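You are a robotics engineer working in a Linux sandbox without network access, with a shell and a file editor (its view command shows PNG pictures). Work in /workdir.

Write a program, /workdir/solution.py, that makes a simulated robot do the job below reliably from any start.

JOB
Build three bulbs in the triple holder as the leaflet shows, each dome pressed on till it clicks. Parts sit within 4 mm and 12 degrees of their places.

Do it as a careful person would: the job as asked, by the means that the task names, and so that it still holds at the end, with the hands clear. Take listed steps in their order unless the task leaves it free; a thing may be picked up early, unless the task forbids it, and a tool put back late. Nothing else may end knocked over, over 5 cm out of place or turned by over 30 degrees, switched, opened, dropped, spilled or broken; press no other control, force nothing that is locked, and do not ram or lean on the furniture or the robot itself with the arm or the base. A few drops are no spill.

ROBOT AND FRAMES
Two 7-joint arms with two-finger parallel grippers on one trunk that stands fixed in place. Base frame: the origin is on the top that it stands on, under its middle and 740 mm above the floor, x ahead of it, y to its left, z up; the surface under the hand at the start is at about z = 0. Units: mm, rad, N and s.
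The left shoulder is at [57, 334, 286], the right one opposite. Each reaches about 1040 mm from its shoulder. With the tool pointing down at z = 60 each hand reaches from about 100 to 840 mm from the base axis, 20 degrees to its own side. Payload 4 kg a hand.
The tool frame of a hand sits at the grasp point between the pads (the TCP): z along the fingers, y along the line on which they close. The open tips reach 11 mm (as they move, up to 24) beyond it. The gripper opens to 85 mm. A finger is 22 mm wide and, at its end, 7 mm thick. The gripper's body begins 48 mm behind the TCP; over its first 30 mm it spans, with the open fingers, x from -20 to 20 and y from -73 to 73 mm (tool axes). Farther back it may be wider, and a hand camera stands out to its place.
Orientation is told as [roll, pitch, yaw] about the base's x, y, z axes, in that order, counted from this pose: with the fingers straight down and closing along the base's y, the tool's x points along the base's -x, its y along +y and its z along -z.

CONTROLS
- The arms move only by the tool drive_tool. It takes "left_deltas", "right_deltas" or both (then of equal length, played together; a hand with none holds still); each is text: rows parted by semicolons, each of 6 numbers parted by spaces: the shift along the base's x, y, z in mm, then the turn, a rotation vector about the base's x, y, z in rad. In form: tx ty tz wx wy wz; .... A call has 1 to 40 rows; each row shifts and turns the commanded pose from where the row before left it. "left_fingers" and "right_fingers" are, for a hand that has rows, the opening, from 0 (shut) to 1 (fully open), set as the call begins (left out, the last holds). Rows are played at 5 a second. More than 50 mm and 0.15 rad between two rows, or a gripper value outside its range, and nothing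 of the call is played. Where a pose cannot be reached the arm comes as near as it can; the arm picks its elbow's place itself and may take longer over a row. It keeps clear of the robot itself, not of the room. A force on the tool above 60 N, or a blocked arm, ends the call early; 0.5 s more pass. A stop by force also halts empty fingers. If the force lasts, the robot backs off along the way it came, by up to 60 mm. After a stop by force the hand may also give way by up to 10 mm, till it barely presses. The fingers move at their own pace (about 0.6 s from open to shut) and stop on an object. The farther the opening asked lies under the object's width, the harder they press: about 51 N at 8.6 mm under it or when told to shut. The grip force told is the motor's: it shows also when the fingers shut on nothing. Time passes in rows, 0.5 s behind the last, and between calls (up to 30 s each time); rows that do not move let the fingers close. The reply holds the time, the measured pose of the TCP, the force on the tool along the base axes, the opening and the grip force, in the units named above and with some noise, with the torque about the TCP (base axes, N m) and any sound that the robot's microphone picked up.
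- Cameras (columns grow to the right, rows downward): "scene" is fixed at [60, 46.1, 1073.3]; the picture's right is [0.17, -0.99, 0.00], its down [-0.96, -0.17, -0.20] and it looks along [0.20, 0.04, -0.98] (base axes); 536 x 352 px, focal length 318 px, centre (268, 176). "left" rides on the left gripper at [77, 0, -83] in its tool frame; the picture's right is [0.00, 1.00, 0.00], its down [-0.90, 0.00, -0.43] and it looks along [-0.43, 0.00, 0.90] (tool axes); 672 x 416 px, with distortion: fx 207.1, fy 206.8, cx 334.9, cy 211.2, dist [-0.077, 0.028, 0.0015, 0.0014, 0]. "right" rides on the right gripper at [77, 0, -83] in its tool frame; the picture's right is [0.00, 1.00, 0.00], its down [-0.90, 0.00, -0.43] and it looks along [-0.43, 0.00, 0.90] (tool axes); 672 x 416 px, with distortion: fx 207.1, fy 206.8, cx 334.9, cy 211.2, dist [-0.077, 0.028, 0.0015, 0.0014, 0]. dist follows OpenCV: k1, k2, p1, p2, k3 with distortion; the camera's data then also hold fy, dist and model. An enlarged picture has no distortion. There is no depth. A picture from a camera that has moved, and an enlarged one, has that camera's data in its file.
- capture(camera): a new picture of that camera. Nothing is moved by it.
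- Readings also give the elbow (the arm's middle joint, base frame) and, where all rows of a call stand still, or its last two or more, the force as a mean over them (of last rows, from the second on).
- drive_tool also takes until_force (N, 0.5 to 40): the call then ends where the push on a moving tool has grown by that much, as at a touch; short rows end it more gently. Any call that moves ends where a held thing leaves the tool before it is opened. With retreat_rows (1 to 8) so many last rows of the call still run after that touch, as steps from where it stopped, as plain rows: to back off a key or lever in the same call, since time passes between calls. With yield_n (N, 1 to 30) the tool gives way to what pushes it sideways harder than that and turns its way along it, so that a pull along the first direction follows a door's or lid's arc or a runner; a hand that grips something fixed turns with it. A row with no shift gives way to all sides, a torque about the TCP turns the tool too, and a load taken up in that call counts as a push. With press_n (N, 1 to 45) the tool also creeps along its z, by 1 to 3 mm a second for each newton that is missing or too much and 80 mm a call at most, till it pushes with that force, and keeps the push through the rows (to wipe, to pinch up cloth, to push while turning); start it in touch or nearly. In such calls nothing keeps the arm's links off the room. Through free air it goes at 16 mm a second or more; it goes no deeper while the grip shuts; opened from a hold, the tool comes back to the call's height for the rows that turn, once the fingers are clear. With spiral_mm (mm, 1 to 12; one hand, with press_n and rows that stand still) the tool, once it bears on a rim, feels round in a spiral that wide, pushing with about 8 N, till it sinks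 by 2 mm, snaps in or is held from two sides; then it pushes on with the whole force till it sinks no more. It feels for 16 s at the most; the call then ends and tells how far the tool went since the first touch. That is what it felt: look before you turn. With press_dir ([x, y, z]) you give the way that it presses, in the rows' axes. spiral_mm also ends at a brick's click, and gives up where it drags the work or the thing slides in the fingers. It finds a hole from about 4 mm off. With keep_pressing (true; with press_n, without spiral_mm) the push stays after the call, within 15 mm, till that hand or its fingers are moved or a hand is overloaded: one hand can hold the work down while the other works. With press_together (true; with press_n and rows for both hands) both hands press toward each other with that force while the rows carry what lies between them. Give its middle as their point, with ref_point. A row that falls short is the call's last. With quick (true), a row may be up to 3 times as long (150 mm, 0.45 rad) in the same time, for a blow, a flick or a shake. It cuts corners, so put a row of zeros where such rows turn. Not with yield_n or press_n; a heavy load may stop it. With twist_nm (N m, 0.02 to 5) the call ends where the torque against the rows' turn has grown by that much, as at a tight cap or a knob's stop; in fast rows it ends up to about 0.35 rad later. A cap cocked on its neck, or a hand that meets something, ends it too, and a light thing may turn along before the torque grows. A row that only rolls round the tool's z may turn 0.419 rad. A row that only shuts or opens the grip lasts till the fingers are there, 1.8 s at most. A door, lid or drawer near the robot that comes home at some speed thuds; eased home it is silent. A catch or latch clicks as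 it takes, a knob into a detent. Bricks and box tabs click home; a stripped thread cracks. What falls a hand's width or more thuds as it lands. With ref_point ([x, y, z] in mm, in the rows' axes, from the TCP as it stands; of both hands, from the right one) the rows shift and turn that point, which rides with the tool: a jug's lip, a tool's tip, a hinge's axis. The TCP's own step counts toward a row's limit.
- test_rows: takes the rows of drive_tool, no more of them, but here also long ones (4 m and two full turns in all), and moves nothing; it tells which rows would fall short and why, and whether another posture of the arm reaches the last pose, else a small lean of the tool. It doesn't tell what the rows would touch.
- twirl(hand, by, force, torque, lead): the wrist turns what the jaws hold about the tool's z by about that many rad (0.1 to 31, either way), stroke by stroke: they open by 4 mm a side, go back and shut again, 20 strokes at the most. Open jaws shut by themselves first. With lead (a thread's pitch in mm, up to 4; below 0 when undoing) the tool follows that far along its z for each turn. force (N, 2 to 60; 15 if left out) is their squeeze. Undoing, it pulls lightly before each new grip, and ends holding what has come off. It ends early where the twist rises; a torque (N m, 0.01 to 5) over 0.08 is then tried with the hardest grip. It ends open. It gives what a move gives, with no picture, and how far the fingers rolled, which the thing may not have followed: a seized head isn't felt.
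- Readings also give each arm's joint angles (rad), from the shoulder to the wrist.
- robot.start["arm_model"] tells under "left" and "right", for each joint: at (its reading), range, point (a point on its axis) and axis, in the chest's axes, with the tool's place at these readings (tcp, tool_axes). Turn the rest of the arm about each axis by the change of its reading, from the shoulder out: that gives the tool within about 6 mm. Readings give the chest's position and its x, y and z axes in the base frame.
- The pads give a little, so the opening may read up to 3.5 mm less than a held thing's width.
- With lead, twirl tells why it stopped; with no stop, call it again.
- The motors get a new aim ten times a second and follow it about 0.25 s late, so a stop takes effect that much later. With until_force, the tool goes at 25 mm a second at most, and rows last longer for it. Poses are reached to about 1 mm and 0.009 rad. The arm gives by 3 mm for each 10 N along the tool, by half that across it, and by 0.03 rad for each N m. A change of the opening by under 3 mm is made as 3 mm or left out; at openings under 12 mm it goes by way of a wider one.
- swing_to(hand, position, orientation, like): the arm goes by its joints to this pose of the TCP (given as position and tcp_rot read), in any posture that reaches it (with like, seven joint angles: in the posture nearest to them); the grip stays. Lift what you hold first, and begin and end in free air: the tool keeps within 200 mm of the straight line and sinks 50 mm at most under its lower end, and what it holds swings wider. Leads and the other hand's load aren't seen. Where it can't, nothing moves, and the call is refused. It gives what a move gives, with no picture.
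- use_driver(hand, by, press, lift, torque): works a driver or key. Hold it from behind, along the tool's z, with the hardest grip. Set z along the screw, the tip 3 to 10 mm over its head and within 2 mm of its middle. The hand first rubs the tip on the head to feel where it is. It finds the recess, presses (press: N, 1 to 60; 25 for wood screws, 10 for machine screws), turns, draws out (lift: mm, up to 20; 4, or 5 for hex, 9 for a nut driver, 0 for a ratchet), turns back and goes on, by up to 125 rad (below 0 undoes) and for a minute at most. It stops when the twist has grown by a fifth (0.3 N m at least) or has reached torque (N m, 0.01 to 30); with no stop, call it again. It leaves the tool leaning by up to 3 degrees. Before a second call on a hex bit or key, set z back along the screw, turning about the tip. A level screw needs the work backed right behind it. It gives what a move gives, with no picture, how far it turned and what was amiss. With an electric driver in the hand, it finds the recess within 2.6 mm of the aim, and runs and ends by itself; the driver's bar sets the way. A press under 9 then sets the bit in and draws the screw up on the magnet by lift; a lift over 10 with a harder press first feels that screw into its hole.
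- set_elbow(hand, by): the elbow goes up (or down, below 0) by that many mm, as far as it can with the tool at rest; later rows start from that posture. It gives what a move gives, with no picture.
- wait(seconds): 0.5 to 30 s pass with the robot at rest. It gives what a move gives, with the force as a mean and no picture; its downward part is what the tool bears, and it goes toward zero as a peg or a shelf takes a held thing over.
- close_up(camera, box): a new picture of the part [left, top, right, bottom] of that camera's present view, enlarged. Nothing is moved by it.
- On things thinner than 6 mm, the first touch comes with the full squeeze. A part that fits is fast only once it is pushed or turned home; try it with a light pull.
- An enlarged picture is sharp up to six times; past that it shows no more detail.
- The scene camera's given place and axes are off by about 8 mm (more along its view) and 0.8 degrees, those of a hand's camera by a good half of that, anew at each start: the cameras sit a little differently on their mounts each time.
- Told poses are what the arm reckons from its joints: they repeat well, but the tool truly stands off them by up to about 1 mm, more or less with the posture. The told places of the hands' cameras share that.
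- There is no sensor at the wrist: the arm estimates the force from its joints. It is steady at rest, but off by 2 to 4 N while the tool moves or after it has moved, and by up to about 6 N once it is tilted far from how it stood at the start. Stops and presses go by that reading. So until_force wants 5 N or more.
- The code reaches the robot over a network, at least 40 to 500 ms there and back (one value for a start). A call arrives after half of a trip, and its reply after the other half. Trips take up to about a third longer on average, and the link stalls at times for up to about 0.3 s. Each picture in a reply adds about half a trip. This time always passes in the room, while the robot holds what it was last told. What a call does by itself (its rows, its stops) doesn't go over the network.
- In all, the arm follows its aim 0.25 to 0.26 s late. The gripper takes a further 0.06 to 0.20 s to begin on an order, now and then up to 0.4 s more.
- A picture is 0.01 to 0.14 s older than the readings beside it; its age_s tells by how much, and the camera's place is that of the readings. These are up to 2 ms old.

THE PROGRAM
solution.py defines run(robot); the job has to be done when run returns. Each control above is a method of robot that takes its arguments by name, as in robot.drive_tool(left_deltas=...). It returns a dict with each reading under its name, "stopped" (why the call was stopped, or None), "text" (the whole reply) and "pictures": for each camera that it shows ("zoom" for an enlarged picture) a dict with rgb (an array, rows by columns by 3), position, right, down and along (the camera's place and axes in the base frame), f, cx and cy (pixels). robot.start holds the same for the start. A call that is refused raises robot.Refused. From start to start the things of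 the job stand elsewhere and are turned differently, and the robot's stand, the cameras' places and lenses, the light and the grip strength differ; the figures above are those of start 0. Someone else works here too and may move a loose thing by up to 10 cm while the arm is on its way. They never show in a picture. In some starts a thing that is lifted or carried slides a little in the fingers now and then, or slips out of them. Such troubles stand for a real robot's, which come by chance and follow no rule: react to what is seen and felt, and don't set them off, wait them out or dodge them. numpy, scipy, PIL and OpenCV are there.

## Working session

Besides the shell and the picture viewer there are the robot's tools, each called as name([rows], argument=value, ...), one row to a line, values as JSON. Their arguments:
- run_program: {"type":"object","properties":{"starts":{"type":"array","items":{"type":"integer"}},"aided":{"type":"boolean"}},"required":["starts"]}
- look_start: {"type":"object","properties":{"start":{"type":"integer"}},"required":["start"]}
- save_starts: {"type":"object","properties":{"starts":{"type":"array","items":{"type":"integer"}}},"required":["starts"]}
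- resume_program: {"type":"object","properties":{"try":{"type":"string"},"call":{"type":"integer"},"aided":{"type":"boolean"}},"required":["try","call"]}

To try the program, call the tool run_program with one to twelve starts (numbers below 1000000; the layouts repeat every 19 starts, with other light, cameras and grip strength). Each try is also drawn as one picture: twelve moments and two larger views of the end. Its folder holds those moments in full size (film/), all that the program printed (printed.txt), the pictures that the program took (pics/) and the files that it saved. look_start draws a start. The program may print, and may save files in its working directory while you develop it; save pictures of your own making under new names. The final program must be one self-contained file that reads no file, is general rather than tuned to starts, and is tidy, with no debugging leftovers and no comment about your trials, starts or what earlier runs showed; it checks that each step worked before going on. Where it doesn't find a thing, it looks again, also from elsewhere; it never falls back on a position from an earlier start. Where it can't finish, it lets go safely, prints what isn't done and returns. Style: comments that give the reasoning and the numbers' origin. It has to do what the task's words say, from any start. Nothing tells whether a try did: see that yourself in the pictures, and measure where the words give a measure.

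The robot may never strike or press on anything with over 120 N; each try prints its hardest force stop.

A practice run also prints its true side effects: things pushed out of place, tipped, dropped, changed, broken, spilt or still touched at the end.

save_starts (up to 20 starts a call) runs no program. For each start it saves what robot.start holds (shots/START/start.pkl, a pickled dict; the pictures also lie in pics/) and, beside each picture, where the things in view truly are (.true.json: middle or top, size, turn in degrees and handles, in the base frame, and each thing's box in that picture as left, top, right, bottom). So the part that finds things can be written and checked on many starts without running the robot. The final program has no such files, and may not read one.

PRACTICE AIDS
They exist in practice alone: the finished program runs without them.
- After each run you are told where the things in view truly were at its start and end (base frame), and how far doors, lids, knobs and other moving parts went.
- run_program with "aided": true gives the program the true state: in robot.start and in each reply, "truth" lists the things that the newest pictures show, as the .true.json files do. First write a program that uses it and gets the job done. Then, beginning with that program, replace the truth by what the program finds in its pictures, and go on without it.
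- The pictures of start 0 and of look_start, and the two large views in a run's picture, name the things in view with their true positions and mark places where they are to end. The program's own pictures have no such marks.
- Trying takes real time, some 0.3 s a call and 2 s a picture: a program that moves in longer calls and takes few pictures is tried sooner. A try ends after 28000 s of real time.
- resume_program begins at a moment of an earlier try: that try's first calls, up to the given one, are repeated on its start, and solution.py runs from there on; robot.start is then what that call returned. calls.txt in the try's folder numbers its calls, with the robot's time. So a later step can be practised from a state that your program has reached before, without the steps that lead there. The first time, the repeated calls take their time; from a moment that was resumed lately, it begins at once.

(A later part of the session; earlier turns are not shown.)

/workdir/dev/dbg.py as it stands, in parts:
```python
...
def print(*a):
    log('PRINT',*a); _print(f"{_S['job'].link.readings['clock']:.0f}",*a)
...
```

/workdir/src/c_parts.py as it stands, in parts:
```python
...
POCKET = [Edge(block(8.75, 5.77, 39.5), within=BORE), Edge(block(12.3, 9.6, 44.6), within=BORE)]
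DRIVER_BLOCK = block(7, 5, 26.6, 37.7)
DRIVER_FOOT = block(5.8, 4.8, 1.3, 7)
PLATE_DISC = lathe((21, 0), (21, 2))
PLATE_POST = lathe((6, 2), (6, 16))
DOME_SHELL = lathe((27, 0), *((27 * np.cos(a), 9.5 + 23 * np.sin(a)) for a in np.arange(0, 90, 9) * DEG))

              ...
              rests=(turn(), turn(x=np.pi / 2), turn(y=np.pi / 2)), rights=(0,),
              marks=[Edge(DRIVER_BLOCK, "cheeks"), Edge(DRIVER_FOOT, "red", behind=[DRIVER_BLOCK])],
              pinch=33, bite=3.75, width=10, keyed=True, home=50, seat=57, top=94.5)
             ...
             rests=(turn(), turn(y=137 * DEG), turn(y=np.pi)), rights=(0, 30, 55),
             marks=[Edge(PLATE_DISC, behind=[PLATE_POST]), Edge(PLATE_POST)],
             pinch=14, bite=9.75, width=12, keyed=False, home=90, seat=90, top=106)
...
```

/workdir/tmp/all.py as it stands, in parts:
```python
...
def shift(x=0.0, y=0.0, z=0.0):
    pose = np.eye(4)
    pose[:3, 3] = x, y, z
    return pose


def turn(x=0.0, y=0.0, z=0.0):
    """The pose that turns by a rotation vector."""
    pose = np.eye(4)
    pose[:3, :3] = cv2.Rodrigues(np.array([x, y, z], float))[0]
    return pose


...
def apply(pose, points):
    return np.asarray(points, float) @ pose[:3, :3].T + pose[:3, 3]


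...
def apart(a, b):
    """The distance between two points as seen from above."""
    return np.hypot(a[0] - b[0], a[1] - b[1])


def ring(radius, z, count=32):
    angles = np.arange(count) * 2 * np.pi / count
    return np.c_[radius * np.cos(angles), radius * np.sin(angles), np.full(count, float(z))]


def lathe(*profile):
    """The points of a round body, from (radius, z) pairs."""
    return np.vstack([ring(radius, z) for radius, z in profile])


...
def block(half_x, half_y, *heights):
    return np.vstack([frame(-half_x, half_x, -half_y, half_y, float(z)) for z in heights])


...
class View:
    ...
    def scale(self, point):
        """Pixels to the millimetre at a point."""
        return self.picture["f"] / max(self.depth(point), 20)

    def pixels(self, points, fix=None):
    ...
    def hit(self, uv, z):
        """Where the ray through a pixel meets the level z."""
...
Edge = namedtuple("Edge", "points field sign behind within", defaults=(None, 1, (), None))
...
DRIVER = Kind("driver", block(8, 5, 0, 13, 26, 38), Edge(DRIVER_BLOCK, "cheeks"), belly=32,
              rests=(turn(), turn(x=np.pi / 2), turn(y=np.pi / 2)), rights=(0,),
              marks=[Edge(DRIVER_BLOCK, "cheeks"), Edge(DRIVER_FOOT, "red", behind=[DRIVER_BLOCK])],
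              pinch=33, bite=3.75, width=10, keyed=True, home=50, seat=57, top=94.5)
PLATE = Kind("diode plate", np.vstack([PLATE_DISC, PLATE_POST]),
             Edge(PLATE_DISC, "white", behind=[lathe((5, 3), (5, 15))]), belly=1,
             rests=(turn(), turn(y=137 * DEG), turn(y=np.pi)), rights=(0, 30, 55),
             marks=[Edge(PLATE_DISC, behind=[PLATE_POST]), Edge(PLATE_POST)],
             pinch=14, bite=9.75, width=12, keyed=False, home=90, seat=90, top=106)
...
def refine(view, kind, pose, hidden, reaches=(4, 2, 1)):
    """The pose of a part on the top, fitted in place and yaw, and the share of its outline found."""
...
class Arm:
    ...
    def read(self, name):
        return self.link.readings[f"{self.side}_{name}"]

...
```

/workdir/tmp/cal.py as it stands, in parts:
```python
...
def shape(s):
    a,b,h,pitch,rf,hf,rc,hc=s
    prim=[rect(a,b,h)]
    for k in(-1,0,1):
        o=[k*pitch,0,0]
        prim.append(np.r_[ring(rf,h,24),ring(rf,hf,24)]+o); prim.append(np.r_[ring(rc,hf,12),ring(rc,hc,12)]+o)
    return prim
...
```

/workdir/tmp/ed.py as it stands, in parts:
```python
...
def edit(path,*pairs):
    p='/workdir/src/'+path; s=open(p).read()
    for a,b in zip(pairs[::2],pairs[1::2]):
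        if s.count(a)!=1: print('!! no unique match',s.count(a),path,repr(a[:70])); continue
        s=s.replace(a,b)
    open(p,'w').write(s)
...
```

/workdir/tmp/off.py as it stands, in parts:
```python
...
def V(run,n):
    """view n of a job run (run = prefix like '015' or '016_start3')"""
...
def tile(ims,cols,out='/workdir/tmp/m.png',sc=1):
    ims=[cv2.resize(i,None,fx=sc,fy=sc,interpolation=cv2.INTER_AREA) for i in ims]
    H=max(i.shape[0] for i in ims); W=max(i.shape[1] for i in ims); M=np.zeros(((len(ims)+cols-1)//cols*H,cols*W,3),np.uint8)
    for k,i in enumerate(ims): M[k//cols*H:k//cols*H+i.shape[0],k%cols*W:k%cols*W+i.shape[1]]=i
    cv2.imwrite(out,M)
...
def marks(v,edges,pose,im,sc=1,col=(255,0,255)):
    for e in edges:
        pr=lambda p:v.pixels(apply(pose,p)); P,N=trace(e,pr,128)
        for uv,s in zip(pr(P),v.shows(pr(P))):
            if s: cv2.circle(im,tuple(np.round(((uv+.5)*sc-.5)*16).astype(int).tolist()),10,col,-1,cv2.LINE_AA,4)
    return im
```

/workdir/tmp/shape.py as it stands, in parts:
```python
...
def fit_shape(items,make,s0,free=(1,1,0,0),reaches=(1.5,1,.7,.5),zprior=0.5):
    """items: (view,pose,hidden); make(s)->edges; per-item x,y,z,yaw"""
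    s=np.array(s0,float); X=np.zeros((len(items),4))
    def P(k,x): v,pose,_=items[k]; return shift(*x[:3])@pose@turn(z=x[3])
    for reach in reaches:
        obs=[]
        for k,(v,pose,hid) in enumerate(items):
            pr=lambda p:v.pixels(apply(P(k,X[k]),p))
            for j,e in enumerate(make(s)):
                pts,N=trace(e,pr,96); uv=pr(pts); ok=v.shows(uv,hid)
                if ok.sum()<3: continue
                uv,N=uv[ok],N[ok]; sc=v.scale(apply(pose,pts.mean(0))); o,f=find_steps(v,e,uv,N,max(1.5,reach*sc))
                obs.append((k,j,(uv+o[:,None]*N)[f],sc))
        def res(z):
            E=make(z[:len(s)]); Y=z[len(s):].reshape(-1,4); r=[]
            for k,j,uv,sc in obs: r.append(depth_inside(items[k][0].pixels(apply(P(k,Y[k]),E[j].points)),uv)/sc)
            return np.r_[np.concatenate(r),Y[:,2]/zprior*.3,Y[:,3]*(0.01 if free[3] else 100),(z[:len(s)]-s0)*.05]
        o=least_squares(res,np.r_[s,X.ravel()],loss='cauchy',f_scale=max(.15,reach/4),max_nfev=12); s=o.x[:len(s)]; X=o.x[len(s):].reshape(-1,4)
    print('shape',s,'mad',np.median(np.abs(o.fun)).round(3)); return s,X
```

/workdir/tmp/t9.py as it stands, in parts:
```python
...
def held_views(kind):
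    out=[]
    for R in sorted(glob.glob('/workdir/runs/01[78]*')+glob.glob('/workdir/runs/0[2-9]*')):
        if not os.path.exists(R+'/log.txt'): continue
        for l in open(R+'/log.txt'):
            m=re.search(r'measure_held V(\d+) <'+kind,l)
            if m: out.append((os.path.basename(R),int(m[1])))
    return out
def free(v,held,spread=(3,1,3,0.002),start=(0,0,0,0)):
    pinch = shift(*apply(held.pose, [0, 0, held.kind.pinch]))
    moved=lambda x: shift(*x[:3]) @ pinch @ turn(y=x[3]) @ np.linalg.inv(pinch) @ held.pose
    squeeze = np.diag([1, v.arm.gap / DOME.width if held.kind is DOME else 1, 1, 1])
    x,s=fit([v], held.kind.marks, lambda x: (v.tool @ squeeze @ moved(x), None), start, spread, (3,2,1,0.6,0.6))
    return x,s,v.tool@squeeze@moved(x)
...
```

View /workdir/tmp/m.png

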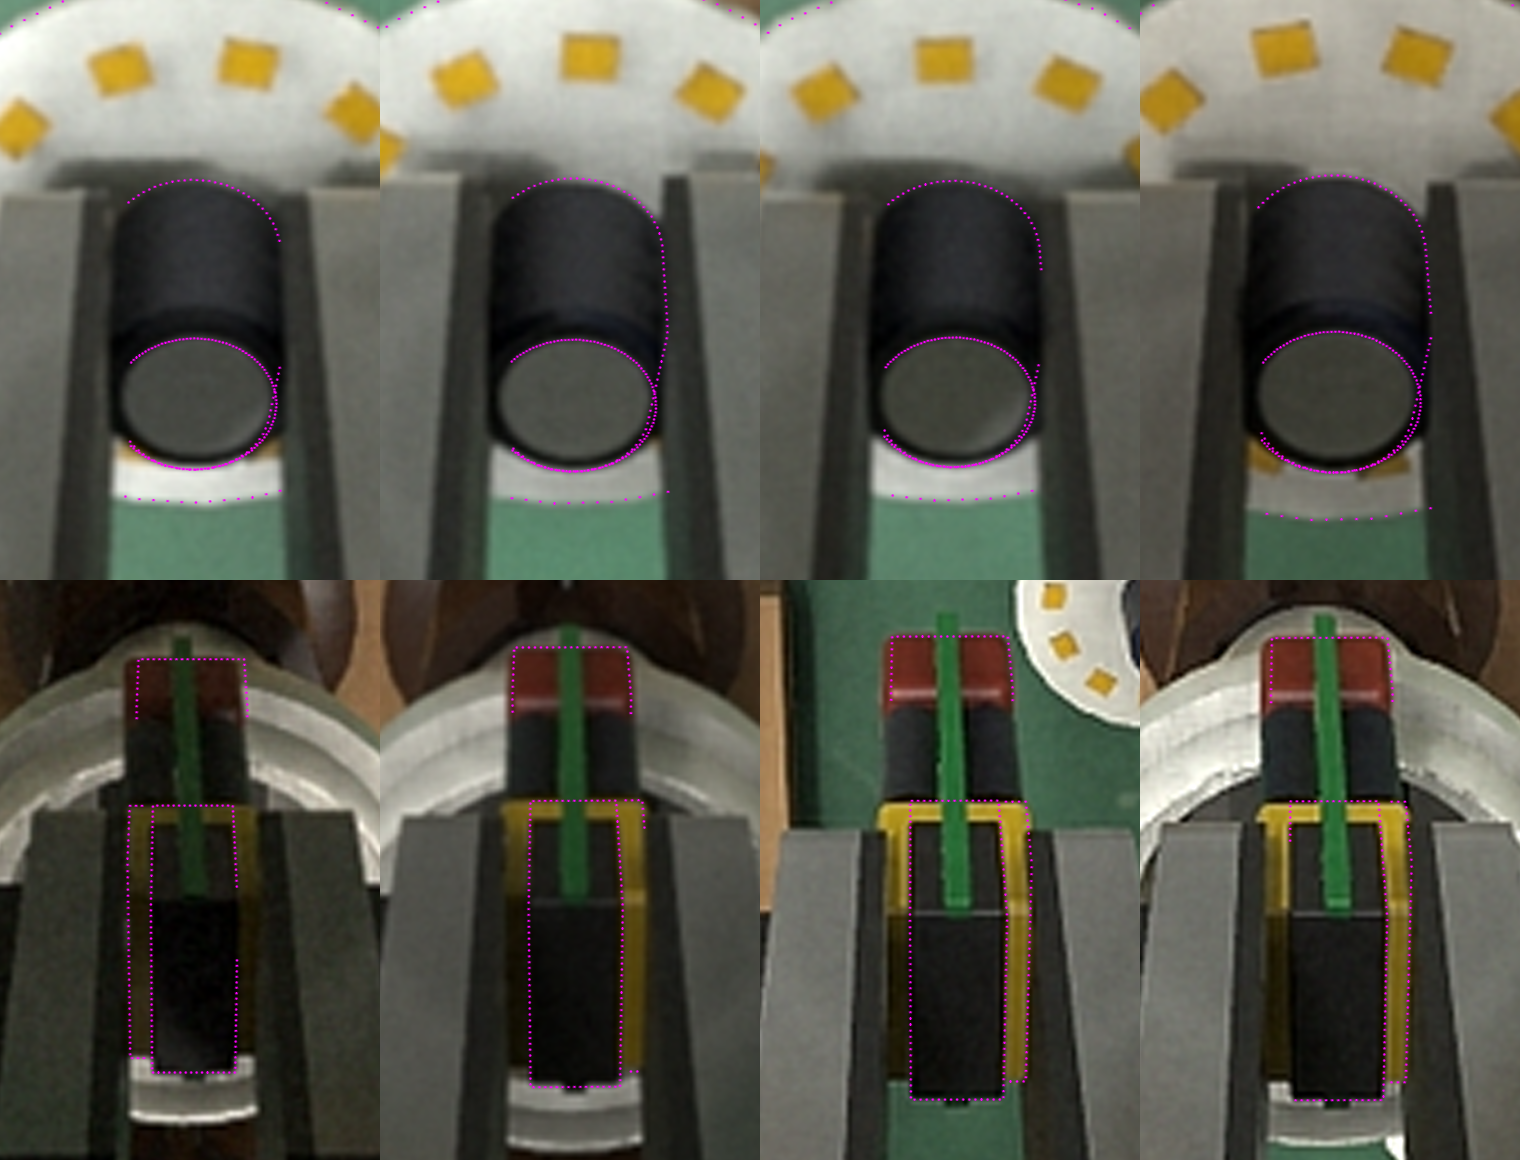

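```bash
cd /workdir && cat > tmp/t11.py <<'E'
import sys; which=sys.argv[1]; sys.argv=sys.argv[:1]
__name__='x'
exec(open('/workdir/tmp/t9.py').read()); exec(open('/workdir/tmp/shape.py').read())
def items(kind,K,step=2):
    out=[];tags=[]
    for run,n in held_views(kind)[::step]:
        v=V(run,n); h=v.arm.held; x,s,W=free(v,h,(1,1,.1,.002)); out.append((v,W,v.robot)); tags.append('held')
        for m,t in ((n-1,'take'),(n-3,'insp')):
            v=V(run,m)
            if v.picture['f']<300 or v.arm.held: continue
            ps=[p for p in v.room.parts if p.kind is K]; c=v.hit((336,208),K.belly); p=min(ps,key=lambda p:apart(p.middle,c))
            if t=='insp':
                p=min([p for p in V(run,n-1).room.parts if p.kind is K],key=lambda p:apart(p.middle,c))
            pose,s=refine(v,K,p.pose,v.robot)
            if s>0.4: out.append((v,pose,v.robot)); tags.append(t)
    return out,tags
def show(it,X,E,z,scs):
    ims=[]
    for (v,W,_),x in list(zip(it,X))[:8]:
        W=shift(*x[:3])@W@turn(z=x[3]); sc=scs/v.scale(W[:3,3])
        im=cv2.resize(v.picture['rgb'],None,fx=sc,fy=sc,interpolation=cv2.INTER_CUBIC)[...,::-1].copy(); marks(v,E,W,im,sc)
        c=(v.pixels(apply(W,[0,0,z]))*sc).astype(int); im=cv2.copyMakeBorder(im,600,600,600,600,0); ims.append(im[c[1]+600-230:c[1]+600+230,c[0]+600-190:c[0]+600+190])
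    tile(ims,4)
if which=='p':
    it,tags=items('diode',PLATE)
    def make(s):
        post=lathe((s[2],s[1]),(s[2],s[3]),(5.2,16))
        return [Edge(lathe((s[0],0),(s[0],s[1])),behind=[post]),Edge(post),Edge(ring(s[4],s[5]))]
    s,X=fit_shape(it,make,[20.9,2,6,15.2,4.45,16],zprior=0.2,reaches=(.6,.5,.4)); print(tags);print(X[:,:3].T)
    show(it,X,make(s),3,8.5)
else:
    it,tags=items('driver',DRIVER,3)
    def make(s):
        core=block(s[0],s[1],s[2],38); blk=block(s[3],s[4],s[5],s[6]); caps=block(4.5,5,9,27)
        return [Edge(core),Edge(blk,'cheeks',behind=[core]),Edge(block(s[7],s[8],s[9],8),'red',behind=[caps,blk])]
    s,X=fit_shape(it,make,[7.3,3,28.6,7,5,26.6,37.7,5.8,4.8,1.3],zprior=0.2,free=(1,1,0,1),reaches=(.6,.5,.4)); print(tags);print(X.T)
    show(it,X,make(s),22,11)
E
python tmp/t11.py p
```

```text
shape [22.25  0.09  6.57 14.42  4.76 15.2 ] mad 0.033
['held', 'take', 'held', 'take', 'held', 'take', 'held', 'take', 'held', 'take', 'held', 'take', 'insp']
[[ -4.1   -4.77  -3.84  -2.37  -3.59  -3.25  -2.15  -4.44  -3.11  -3.3   -5.01  -4.4    0.05]
 [ -2.15  -0.03  -2.1   -4.24   3.64   3.14  -4.07   2.43  -3.26   3.16  -0.89   1.5    0.24]
 [ -4.59  -7.52  -4.17  -7.57  -5.6   -8.21  -4.53  -8.08  -4.36  -7.82  -5.24  -7.45 -11.42]]
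```

View /workdir/tmp/m.png

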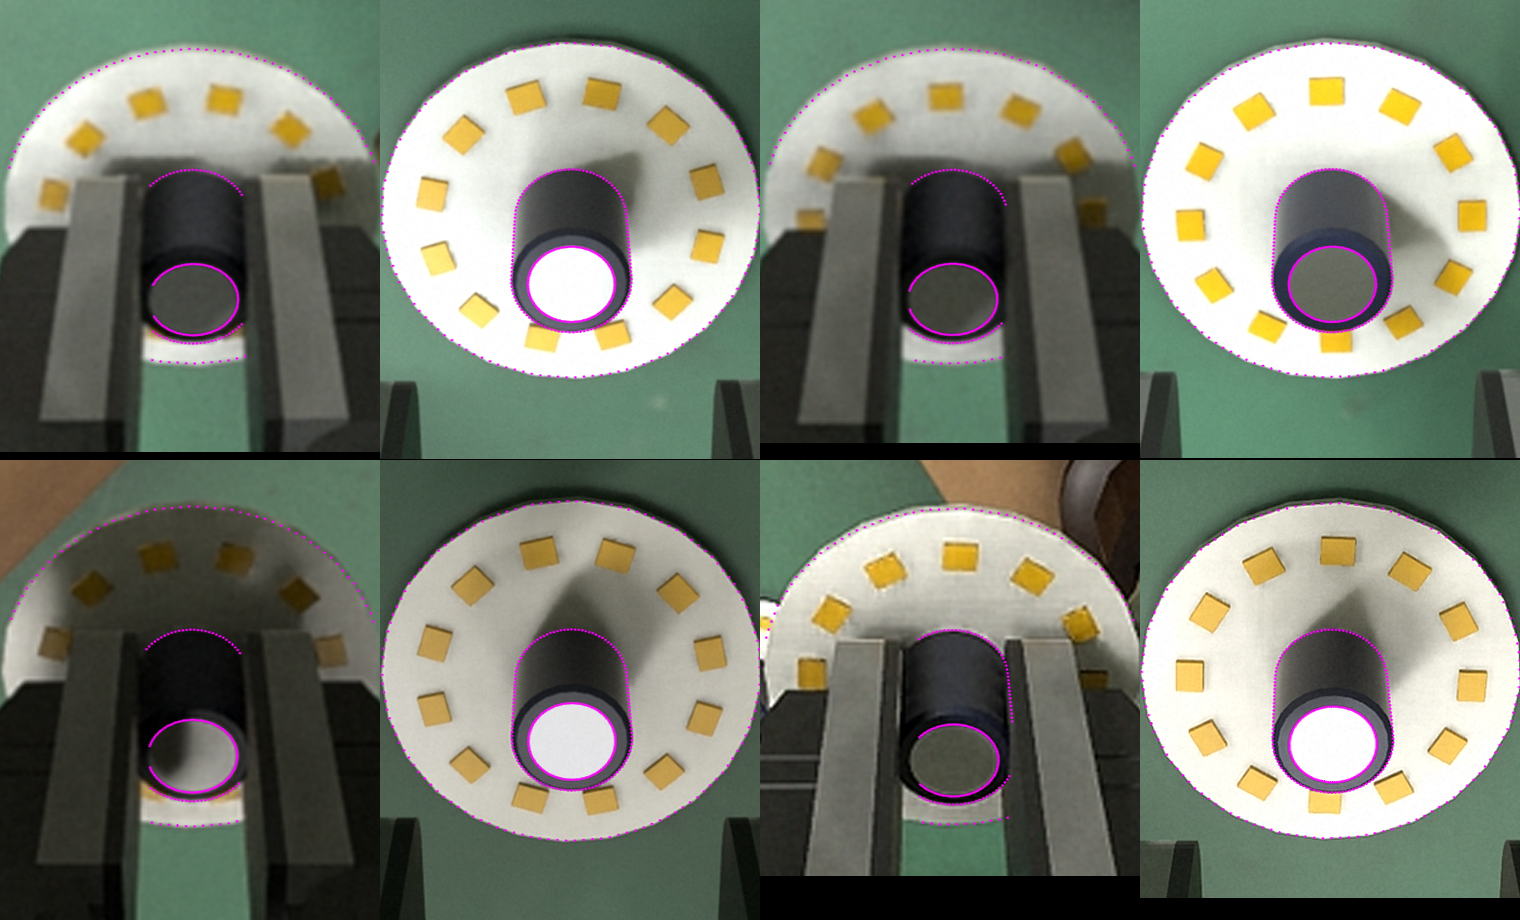

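```bash
cd /workdir && sed -i 's|Y=z\[len(s):\].reshape(-1,4); r=\[\]|Y=z[len(s):].reshape(-1,4)*[1,1,free[2],1]; r=[]|' tmp/shape.py && python - <<'E'
s=open('/workdir/tmp/t11.py').read()
s=s.replace("return [Edge(lathe((s[0],0),(s[0],s[1])),behind=[post]),Edge(post),Edge(ring(s[4],s[5]))]","return [Edge(ring(s[0],s[1]),behind=[post]),Edge(post),Edge(ring(s[4],s[5]))]")
open('/workdir/tmp/t11.py','w').write(s)
E
python tmp/t11.py p; python tmp/t11.py d
```

```text
shape [21.08  0.62  6.18 14.47  4.52 15.05] mad 0.103
['held', 'take', 'held', 'take', 'held', 'take', 'held', 'take', 'held', 'take', 'held', 'take', 'insp']
[[  1.52  -0.39   2.26   1.81  -4.85   3.26  -1.64  -0.34  -6.63   1.2    2.6   -3.71   0.02]
 [  0.34  -0.     1.6    3.38   5.14  -2.32  -2.98   0.21  -6.07  -1.14   0.76   1.16   0.03]
 [ -9.65  -2.15  -7.33  -6.21   8.77 -21.14   0.44  -0.88  15.38  -4.61  -2.31  -1.78  -0.24]]
shape [ 7.43  3.   27.65  7.06  5.02 26.18 35.85  6.3   4.91  1.69] mad 0.037
['held', 'take', 'held', 'take', 'held', 'take', 'held', 'take', 'insp', 'held', 'take', 'insp', 'held', 'take', 'insp']
[[ -0.83  -0.32  -0.54  -1.95   0.64  -0.31  -0.63  -1.38  -0.14  -0.98  -1.21  -0.14   0.49  -0.69   0.02]
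 [  0.04  -0.06   3.56   0.59  -1.49   0.04  -0.26   1.57   0.12  -2.77  -0.05  -0.02  -0.8    0.16   0.08]
 [ -9.39 -20.69   9.23   4.15  23.95  32.28  -9.62   3.37   4.05   2.88   4.01  15.13  11.81  -9.58 -12.03]
 [  0.03   0.    -0.     0.     2.82   0.09  -0.03   0.     0.    -0.    -0.     0.     0.02   0.     0.01]]
```

View /workdir/tmp/m.png

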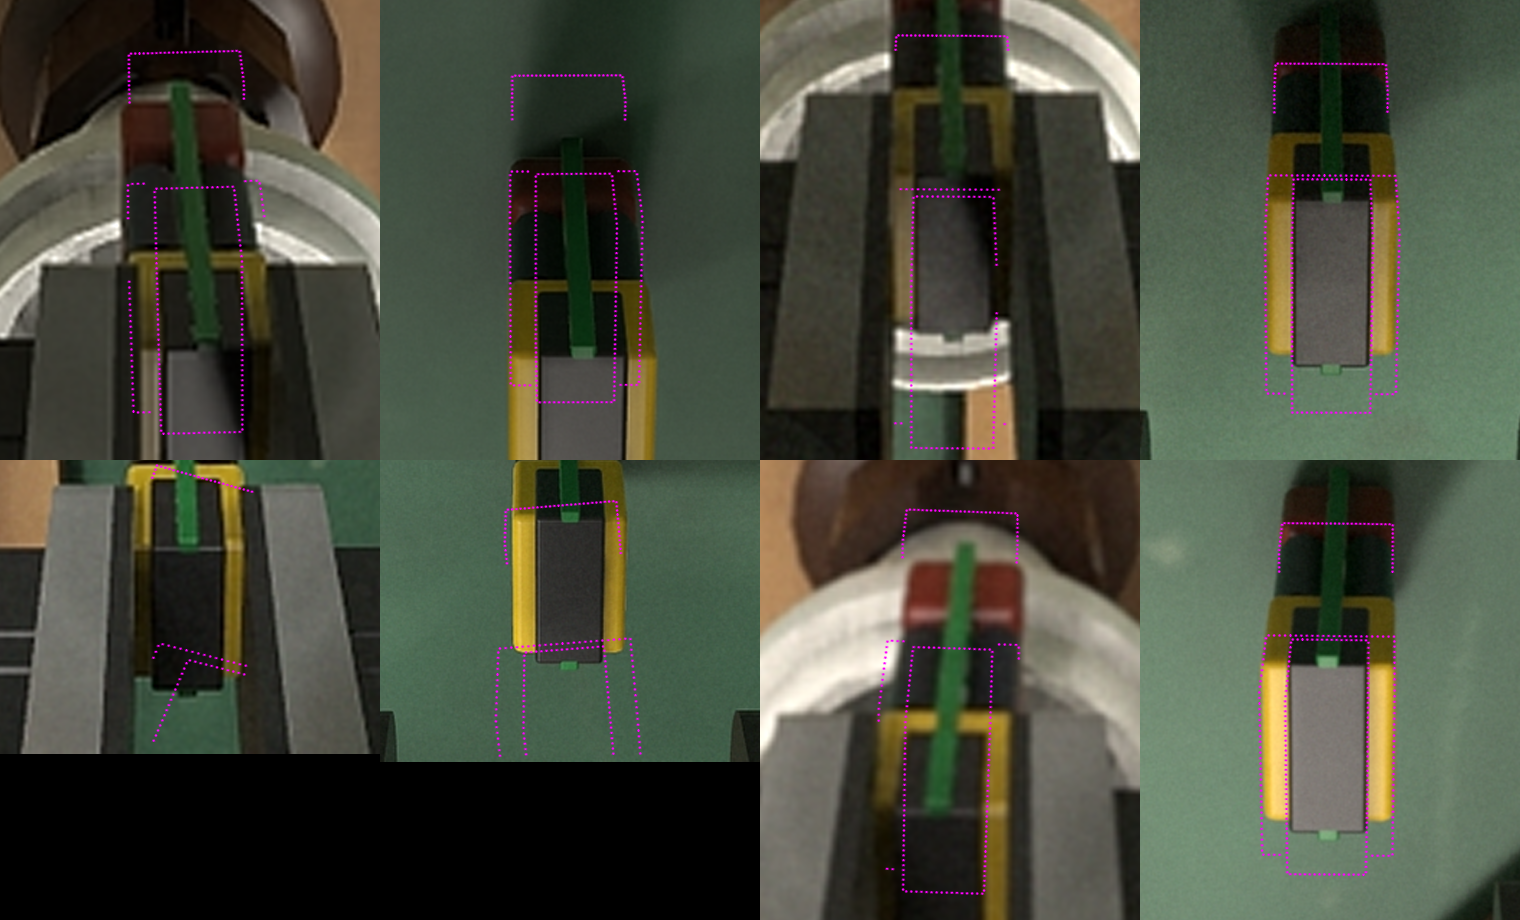

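```bash
cd /workdir && sed -i 's|X=o.x\[len(s):\].reshape(-1,4)$|X=o.x[len(s):].reshape(-1,4)*[1,1,free[2],1]|' tmp/shape.py && python tmp/t11.py p; python tmp/t11.py d
```

```text
shape [20.85  2.6   6.15 16.07  4.45 16.78] mad 0.032
['held', 'take', 'held', 'take', 'held', 'take', 'held', 'take', 'held', 'take', 'held', 'take', 'insp']
[[ 0.27  0.61  0.24  0.28  0.25  0.59  0.21  0.53  0.25  0.74  0.25  0.54  0.01]
 [ 0.42  0.    0.24  0.5  -0.17 -0.58  0.29 -0.26  0.21 -0.69  0.19 -0.18 -0.01]
 [ 0.   -0.   -0.   -0.   -0.   -0.   -0.    0.    0.    0.   -0.    0.    0.  ]]
shape [ 7.29  2.99 28.16  6.91  4.99 25.21 36.69  5.28  4.9  -1.5 ] mad 0.046
['held', 'take', 'held', 'take', 'held', 'take', 'held', 'take', 'insp', 'held', 'take', 'insp', 'held', 'take', 'insp']
[[-0.43 -0.53 -0.49 -0.54  0.4  -0.55 -0.72 -0.32 -0.1  -0.99 -0.56 -0.22  0.58 -0.51 -0.04]
 [ 0.82  0.04  0.83  0.15 -0.9  -0.18 -0.89  0.39  0.09 -0.81 -0.04 -0.02 -0.86  0.1   0.02]
 [-0.    0.   -0.   -0.   -0.   -0.   -0.   -0.   -0.   -0.    0.   -0.   -0.    0.    0.  ]
 [ 0.06  0.   -0.    0.    0.01 -0.   -0.02  0.    0.   -0.   -0.   -0.    0.02  0.01  0.  ]]
```

View /workdir/tmp/m.png

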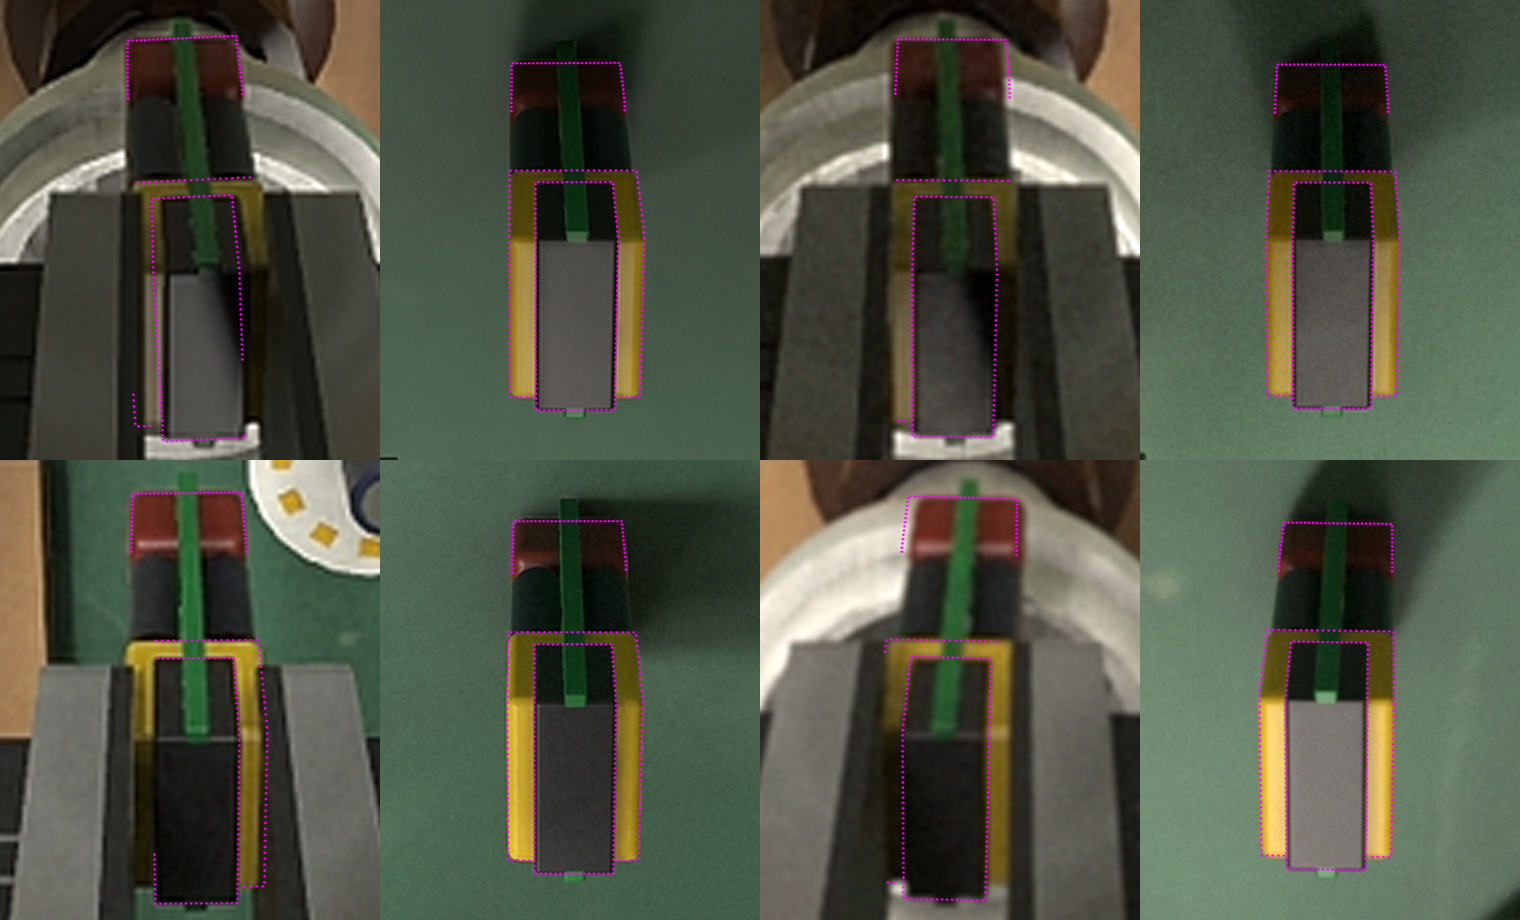

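```bash
cd /workdir && cat tmp/ed.py && python - <<'E'
exec(open('/workdir/tmp/ed.py').read())
edit('src/c_parts.py',
"""DRIVER_BLOCK = block(7, 5, 26.6, 37.7)
DRIVER_FOOT = block(5.8, 4.8, 1.3, 7)
PLATE_DISC = lathe((21, 0), (21, 2))
PLATE_POST = lathe((6, 2), (6, 16))
""","""DRIVER_BLOCK = block(6.9, 5, 25.3, 36.8)  # two yellow cheeks
DRIVER_CORE = block(7.3, 3, 28.2, 38)
DRIVER_WAIST = block(4.5, 5, 9, 26)
DRIVER_FOOT = block(6.3, 4.9, 0.8, 8)
PLATE_DISC = lathe((21, 0), (21, 2))
PLATE_FACE = ring(20.9, 2.3)  # the disc's upper edge is sharper than its lower one
PLATE_POST = lathe((6.1, 2.3), (6.1, 15.7), (5.3, 16.3))
PLATE_TIP = ring(4.45, 16.4)
""",
"""marks=[Edge(DRIVER_BLOCK, "cheeks"), Edge(DRIVER_FOOT, "red", behind=[DRIVER_BLOCK])],""",
"""marks=[Edge(DRIVER_CORE), Edge(DRIVER_BLOCK, "cheeks", behind=[DRIVER_CORE]),
                     Edge(DRIVER_FOOT, "red", behind=[DRIVER_WAIST, DRIVER_BLOCK])],""",
"""marks=[Edge(PLATE_DISC, behind=[PLATE_POST]), Edge(PLATE_POST)],""",
"""marks=[Edge(PLATE_FACE, behind=[PLATE_POST]), Edge(PLATE_POST), Edge(PLATE_TIP)],""")
E
python tmp/t9.py diode driver
```

```text
import sys
def edit(path,*pairs):
    p='/workdir/src/'+path; s=open(p).read()
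    for a,b in zip(pairs[::2],pairs[1::2]):
        if s.count(a)!=1: print('!! no unique match',s.count(a),path,repr(a[:70])); continue
        s=s.replace(a,b)
    open(p,'w').write(s)
def replace_def(path,name,new):
    """replace a def (function or method) by name, up to the next line at the same or lower indent"""
    p='/workdir/src/'+path; L=open(p).read().split('\n')
    i=[k for k,l in enumerate(L) if l.strip().startswith(f'def {name}(')]
    assert len(i)==1,(name,i); i=i[0]; ind=len(L[i])-len(L[i].lstrip()); j=i+1
    while j<len(L) and (not L[j].strip() or len(L[j])-len(L[j].lstrip())>ind): j+=1
    while not L[j-1].strip(): j-=1
    L[i:j]=new.strip('\n').split('\n') if new.strip() else []
    open(p,'w').write('\n'.join(L))
017_start0 43 r 406 free [-1.21 -0.54  2.1 ] 0.98 | tight [ 0.47 -0.29] 0.79 | tilt [-2.2  -0.55  2.92  0.11] 1.0
017_start0 47 r 414 free [-1.33 -1.06  1.71] 0.99 | tight [-0.06 -1.12] 0.91 | tilt [-2.05 -1.15  2.27  0.08] 0.96
017_start0 51 r 406 free [-1.2  -0.51  1.43] 0.97 | tight [ 0.   -0.38] 0.8 | tilt [-2.33 -0.52  2.39  0.11] 0.97
017_start3 51 r 416 free [-0.14 -0.68  1.38] 0.99 | tight [ 0.79 -0.74] 0.96 | tilt [-0.06 -0.68  1.36 -0.01] 1.0
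017_start3 55 r 408 free [-0.71 -0.24  1.99] 0.89 | tight [ 0.74 -0.24] 0.84 | tilt [-0.61 -0.25  1.95 -0.01] 0.87
017_start3 61 l 409 free [-0.6   0.44  1.03] 0.95 | tight [0.06 0.52] 0.92 | tilt [-1.74  0.44  2.15  0.09] 0.92
017_start6 43 r 414 free [-0.8  -1.4   1.68] 0.96 | tight [ 0.51 -1.52] 0.88 | tilt [-1.47 -1.4   2.25  0.07] 0.94
017_start6 47 l 416 free [-0.44 -0.12  1.08] 0.86 | tight [ 0.4  -0.08] 0.91 | tilt [-2.35 -0.16  2.69  0.14] 0.95
017_start6 51 r 406 free [-0.96 -0.97  1.66] 0.99 | tight [ 0.37 -1.05] 0.91 | tilt [-1.56 -0.98  2.09  0.08] 0.98
018_start27 56 r 409 free [-0.9   0.01  1.41] 0.95 | tight [0.17 0.17] 0.83 | tilt [-1.91  0.01  2.29  0.12] 0.94
018_start27 61 r 412 free [-1.04 -0.18  2.22] 1.0 | tight [0.76 0.21] 0.69 | tilt [-0.96 -0.16  2.21 -0.01] 0.98
018_start36 58 r 407 free [-1.93  1.54  0.91] 0.99 | tight [-1.36  1.6 ] 0.97 | tilt [-2.66  1.51  1.63  0.08] 0.89
017_start0 31 l 430 free [ 0.91 -0.09 -1.12] 0.52 | tight [ 0.28 -0.05] 0.55 | tilt [ 0.63 -0.09 -0.67  0.  ] 0.54
017_start0 35 r 428 free [0.6  0.01 0.46] 0.58 | tight [0.87 0.02] 0.57 | tilt [ 0.86  0.01  0.18 -0.01] 0.58
017_start0 39 r 426 free [ 1.08 -1.41 -0.03] 0.65 | tight [ 1.04 -1.41] 0.65 | tilt [ 1.62 -1.44 -0.62 -0.01] 0.67
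017_start3 36 l 423 free [ 0.6  -0.23  0.01] 0.53 | tight [ 0.59 -0.23] 0.53 | tilt [ 0.41 -0.23  0.27  0.  ] 0.53
017_start3 43 l 425 free [ 0.31  0.05 -0.17] 0.51 | tight [0.2  0.05] 0.5 | tilt [0.15 0.05 0.05 0.  ] 0.5
017_start3 47 r 427 free [ 1.71 -0.45 -0.47] 0.55 | tight [ 1.42 -0.45] 0.56 | tilt [ 1.85 -0.46 -0.65 -0.  ] 0.55
017_start6 31 r 427 free [ 0.64 -1.71  0.62] 0.72 | tight [ 1.01 -1.74] 0.72 | tilt [-0.44 -1.65  1.92  0.02] 0.69
017_start6 35 r 428 free [ 0.77 -1.78  0.59] 0.71 | tight [ 1.1  -1.81] 0.69 | tilt [ 0.14 -1.76  1.29  0.01] 0.71
017_start6 39 r 430 free [ 1.73 -0.73 -0.74] 0.55 | tight [ 1.24 -0.73] 0.56 | tilt [ 1.14 -0.72 -0.01  0.01] 0.55
018_start27 38 r 423 free [-0.38  1.26 -0.31] 0.64 | tight [-0.56  1.24] 0.63 | tilt [ 0.02  1.29 -0.83 -0.01] 0.64
018_start27 46 l 423 free [-2.5   0.94  3.05] 0.53 | tight [-0.57  0.81] 0.49 | tilt [-1.35  0.86  1.49 -0.02] 0.53
018_start27 51 l 423 free [-1.67  0.1   2.48] 0.52 | tight [-0.18 -0.03] 0.52 | tilt [-1.21  0.07  1.88 -0.01] 0.52
018_start34 42 r 425 free [ 1.64  1.12 -1.88] 0.61 | tight [0.55 1.17] 0.59 | tilt [ 1.75  1.11 -2.04 -0.  ] 0.63
018_start34 47 l 430 free [-0.83  0.68  0.83] 0.53 | tight [-0.35  0.69] 0.53 | tilt [-0.52  0.68  0.39 -0.  ] 0.54
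018_start36 43 l 423 free [ 0.72 -0.06 -1.18] 0.56 | tight [0.05 0.  ] 0.58 | tilt [ 0.28 -0.04 -0.58  0.01] 0.56
018_start36 48 r 420 free [-2.2   0.68  0.11] 0.62 | tight [-2.09  0.66] 0.61 | tilt [-1.78  0.66 -0.34 -0.01] 0.63
018_start36 53 l 423 free [ 0.53  0.45 -0.72] 0.53 | tight [0.13 0.47] 0.53 | tilt [ 0.56  0.44 -0.77 -0.  ] 0.54Traceback (most recent call last):
  File "<stdin>", line 2, in <module>
  File "<string>", line 3, in edit
FileNotFoundError: [Errno 2] No such file or directory: '/workdir/src/src/c_parts.py'
```

```bash
cd /workdir && python - <<'E'
exec(open('/workdir/tmp/ed.py').read())
edit('c_parts.py',
"""DRIVER_BLOCK = block(7, 5, 26.6, 37.7)
DRIVER_FOOT = block(5.8, 4.8, 1.3, 7)
PLATE_DISC = lathe((21, 0), (21, 2))
PLATE_POST = lathe((6, 2), (6, 16))
""","""DRIVER_BLOCK = block(6.9, 5, 25.3, 36.8)  # two yellow cheeks
DRIVER_CORE = block(7.3, 3, 28.2, 38)
DRIVER_WAIST = block(4.5, 5, 9, 26)
DRIVER_FOOT = block(6.3, 4.9, 0.8, 8)
PLATE_DISC = lathe((21, 0), (21, 2))
PLATE_FACE = ring(20.9, 2.3)  # the disc's upper edge is sharper than its lower one
PLATE_POST = lathe((6.1, 2.3), (6.1, 15.7), (5.3, 16.3))
PLATE_TIP = ring(4.45, 16.4)
""",
"""marks=[Edge(DRIVER_BLOCK, "cheeks"), Edge(DRIVER_FOOT, "red", behind=[DRIVER_BLOCK])],""",
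"""marks=[Edge(DRIVER_CORE), Edge(DRIVER_BLOCK, "cheeks", behind=[DRIVER_CORE]),
                     Edge(DRIVER_FOOT, "red", behind=[DRIVER_WAIST, DRIVER_BLOCK])],""",
"""marks=[Edge(PLATE_DISC, behind=[PLATE_POST]), Edge(PLATE_POST)],""",
"""marks=[Edge(PLATE_FACE, behind=[PLATE_POST]), Edge(PLATE_POST), Edge(PLATE_TIP)],""")
E
python tmp/t9.py diode driver
```

```text
017_start0 43 r 406 free [ 1.2  -0.52 -0.73] 0.86 | tight [ 0.69 -0.5 ] 0.87 | tilt [ 1.19 -0.52 -0.71 -0.  ] 0.86
017_start0 47 r 414 free [ 1.03 -1.08 -1.15] 0.85 | tight [ 0.17 -1.05] 0.85 | tilt [ 1.03 -1.08 -1.15  0.  ] 0.85
017_start0 51 r 406 free [ 1.02 -0.5  -1.26] 0.85 | tight [ 0.13 -0.46] 0.86 | tilt [ 1.02 -0.5  -1.27  0.  ] 0.85
017_start3 51 r 416 free [ 1.92 -0.68 -1.32] 0.94 | tight [ 1.01 -0.65] 0.99 | tilt [ 1.92 -0.68 -1.31  0.  ] 0.94
017_start3 55 r 408 free [ 0.71 -0.29  0.14] 1.0 | tight [ 0.79 -0.29] 1.0 | tilt [ 0.7  -0.29  0.14  0.  ] 1.0
017_start3 61 l 409 free [ 0.66  0.45 -0.65] 0.99 | tight [0.21 0.46] 0.98 | tilt [ 0.66  0.45 -0.66  0.  ] 0.99
017_start6 43 r 414 free [ 1.24 -1.51 -0.78] 0.94 | tight [ 0.66 -1.46] 0.98 | tilt [ 1.25 -1.51 -0.8   0.01] 0.93
017_start6 47 l 416 free [ 0.85 -0.12 -0.42] 0.91 | tight [ 0.56 -0.13] 0.94 | tilt [ 0.84 -0.12 -0.42  0.  ] 0.91
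017_start6 51 r 406 free [ 1.24 -1.05 -1.01] 0.91 | tight [ 0.48 -0.99] 0.93 | tilt [ 1.2  -1.05 -0.98  0.01] 0.91
018_start27 56 r 409 free [ 1.36  0.21 -1.41] 0.84 | tight [0.38 0.17] 0.86 | tilt [ 1.32  0.21 -1.38  0.01] 0.84
018_start27 61 r 412 free [ 0.98  0.09 -0.25] 0.88 | tight [0.81 0.08] 0.89 | tilt [ 0.98  0.09 -0.25 -0.  ] 0.88
018_start36 58 r 407 free [ 0.08  1.34 -1.7 ] 0.89 | tight [-1.08  1.31] 0.93 | tilt [ 0.08  1.34 -1.7  -0.  ] 0.89
017_start0 31 l 430 free [-0.44  0.81 -0.08] 0.64 | tight [-0.48  0.81] 0.63 | tilt [-0.59  0.81  0.1   0.  ] 0.64
017_start0 35 r 428 free [ 0.14 -1.01 -0.06] 0.81 | tight [ 0.1  -1.01] 0.8 | tilt [ 0.27 -1.01 -0.22 -0.  ] 0.81
017_start0 39 r 426 free [ 0.16 -0.84  0.12] 0.83 | tight [ 0.23 -0.84] 0.83 | tilt [ 0.1  -0.84  0.18  0.  ] 0.83
017_start3 36 l 423 free [-0.22  0.25  0.08] 0.88 | tight [-0.16  0.25] 0.88 | tilt [-0.34  0.25  0.26  0.  ] 0.88
017_start3 43 l 425 free [-0.19  0.8  -0.59] 0.77 | tight [-0.55  0.81] 0.77 | tilt [-0.26  0.81 -0.51  0.  ] 0.77
017_start3 47 r 427 free [ 0.49 -0.48  0.4 ] 0.94 | tight [ 0.72 -0.48] 0.94 | tilt [ 0.34 -0.47  0.59  0.  ] 0.94
017_start6 31 r 427 free [ 0.5  -1.42 -0.44] 0.97 | tight [ 0.2  -1.41] 0.96 | tilt [ 0.08 -1.41  0.06  0.01] 0.94
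017_start6 35 r 428 free [ 0.38 -1.45 -0.07] 0.95 | tight [ 0.33 -1.46] 0.95 | tilt [ 0.03 -1.42  0.35  0.01] 0.93
017_start6 39 r 430 free [ 0.79 -1.39 -0.5 ] 0.84 | tight [ 0.46 -1.35] 0.87 | tilt [ 0.12 -1.33  0.38  0.01] 0.88
018_start27 38 r 423 free [-1.54  0.49  0.27] 0.82 | tight [-1.35  0.49] 0.82 | tilt [-1.88  0.47  0.71  0.01] 0.8
018_start27 46 l 423 free [-0.62 -0.03 -1.1 ] 0.66 | tight [-1.41  0.16] 0.62 | tilt [ 0.78 -0.33 -3.   -0.03] 0.72
018_start27 51 l 423 free [-2.52 -0.24  2.45] 0.85 | tight [-1.02 -0.46] 0.85 | tilt [ 0.45 -0.8  -2.01 -0.01] 0.75
018_start34 42 r 425 free [-0.09  0.17 -0.19] 0.81 | tight [-0.21  0.17] 0.8 | tilt [-0.3   0.18  0.11  0.  ] 0.79
018_start34 47 l 430 free [-0.81  0.28 -0.42] 0.84 | tight [-1.06  0.28] 0.85 | tilt [-0.49  0.28 -0.82 -0.01] 0.81
018_start36 43 l 423 free [-0.04 -0.87 -1.15] 0.8 | tight [-0.72 -0.82] 0.79 | tilt [-0.18 -0.86 -0.96  0.  ] 0.8
018_start36 48 r 420 free [-2.85  1.22 -0.13] 0.87 | tight [-2.88  1.22] 0.88 | tilt [-2.73  1.22 -0.28 -0.  ] 0.86
018_start36 53 l 423 free [-0.55 -0.25 -0.09] 0.76 | tight [-0.59 -0.25] 0.76 | tilt [-0.59 -0.25 -0.02  0.  ] 0.77
```

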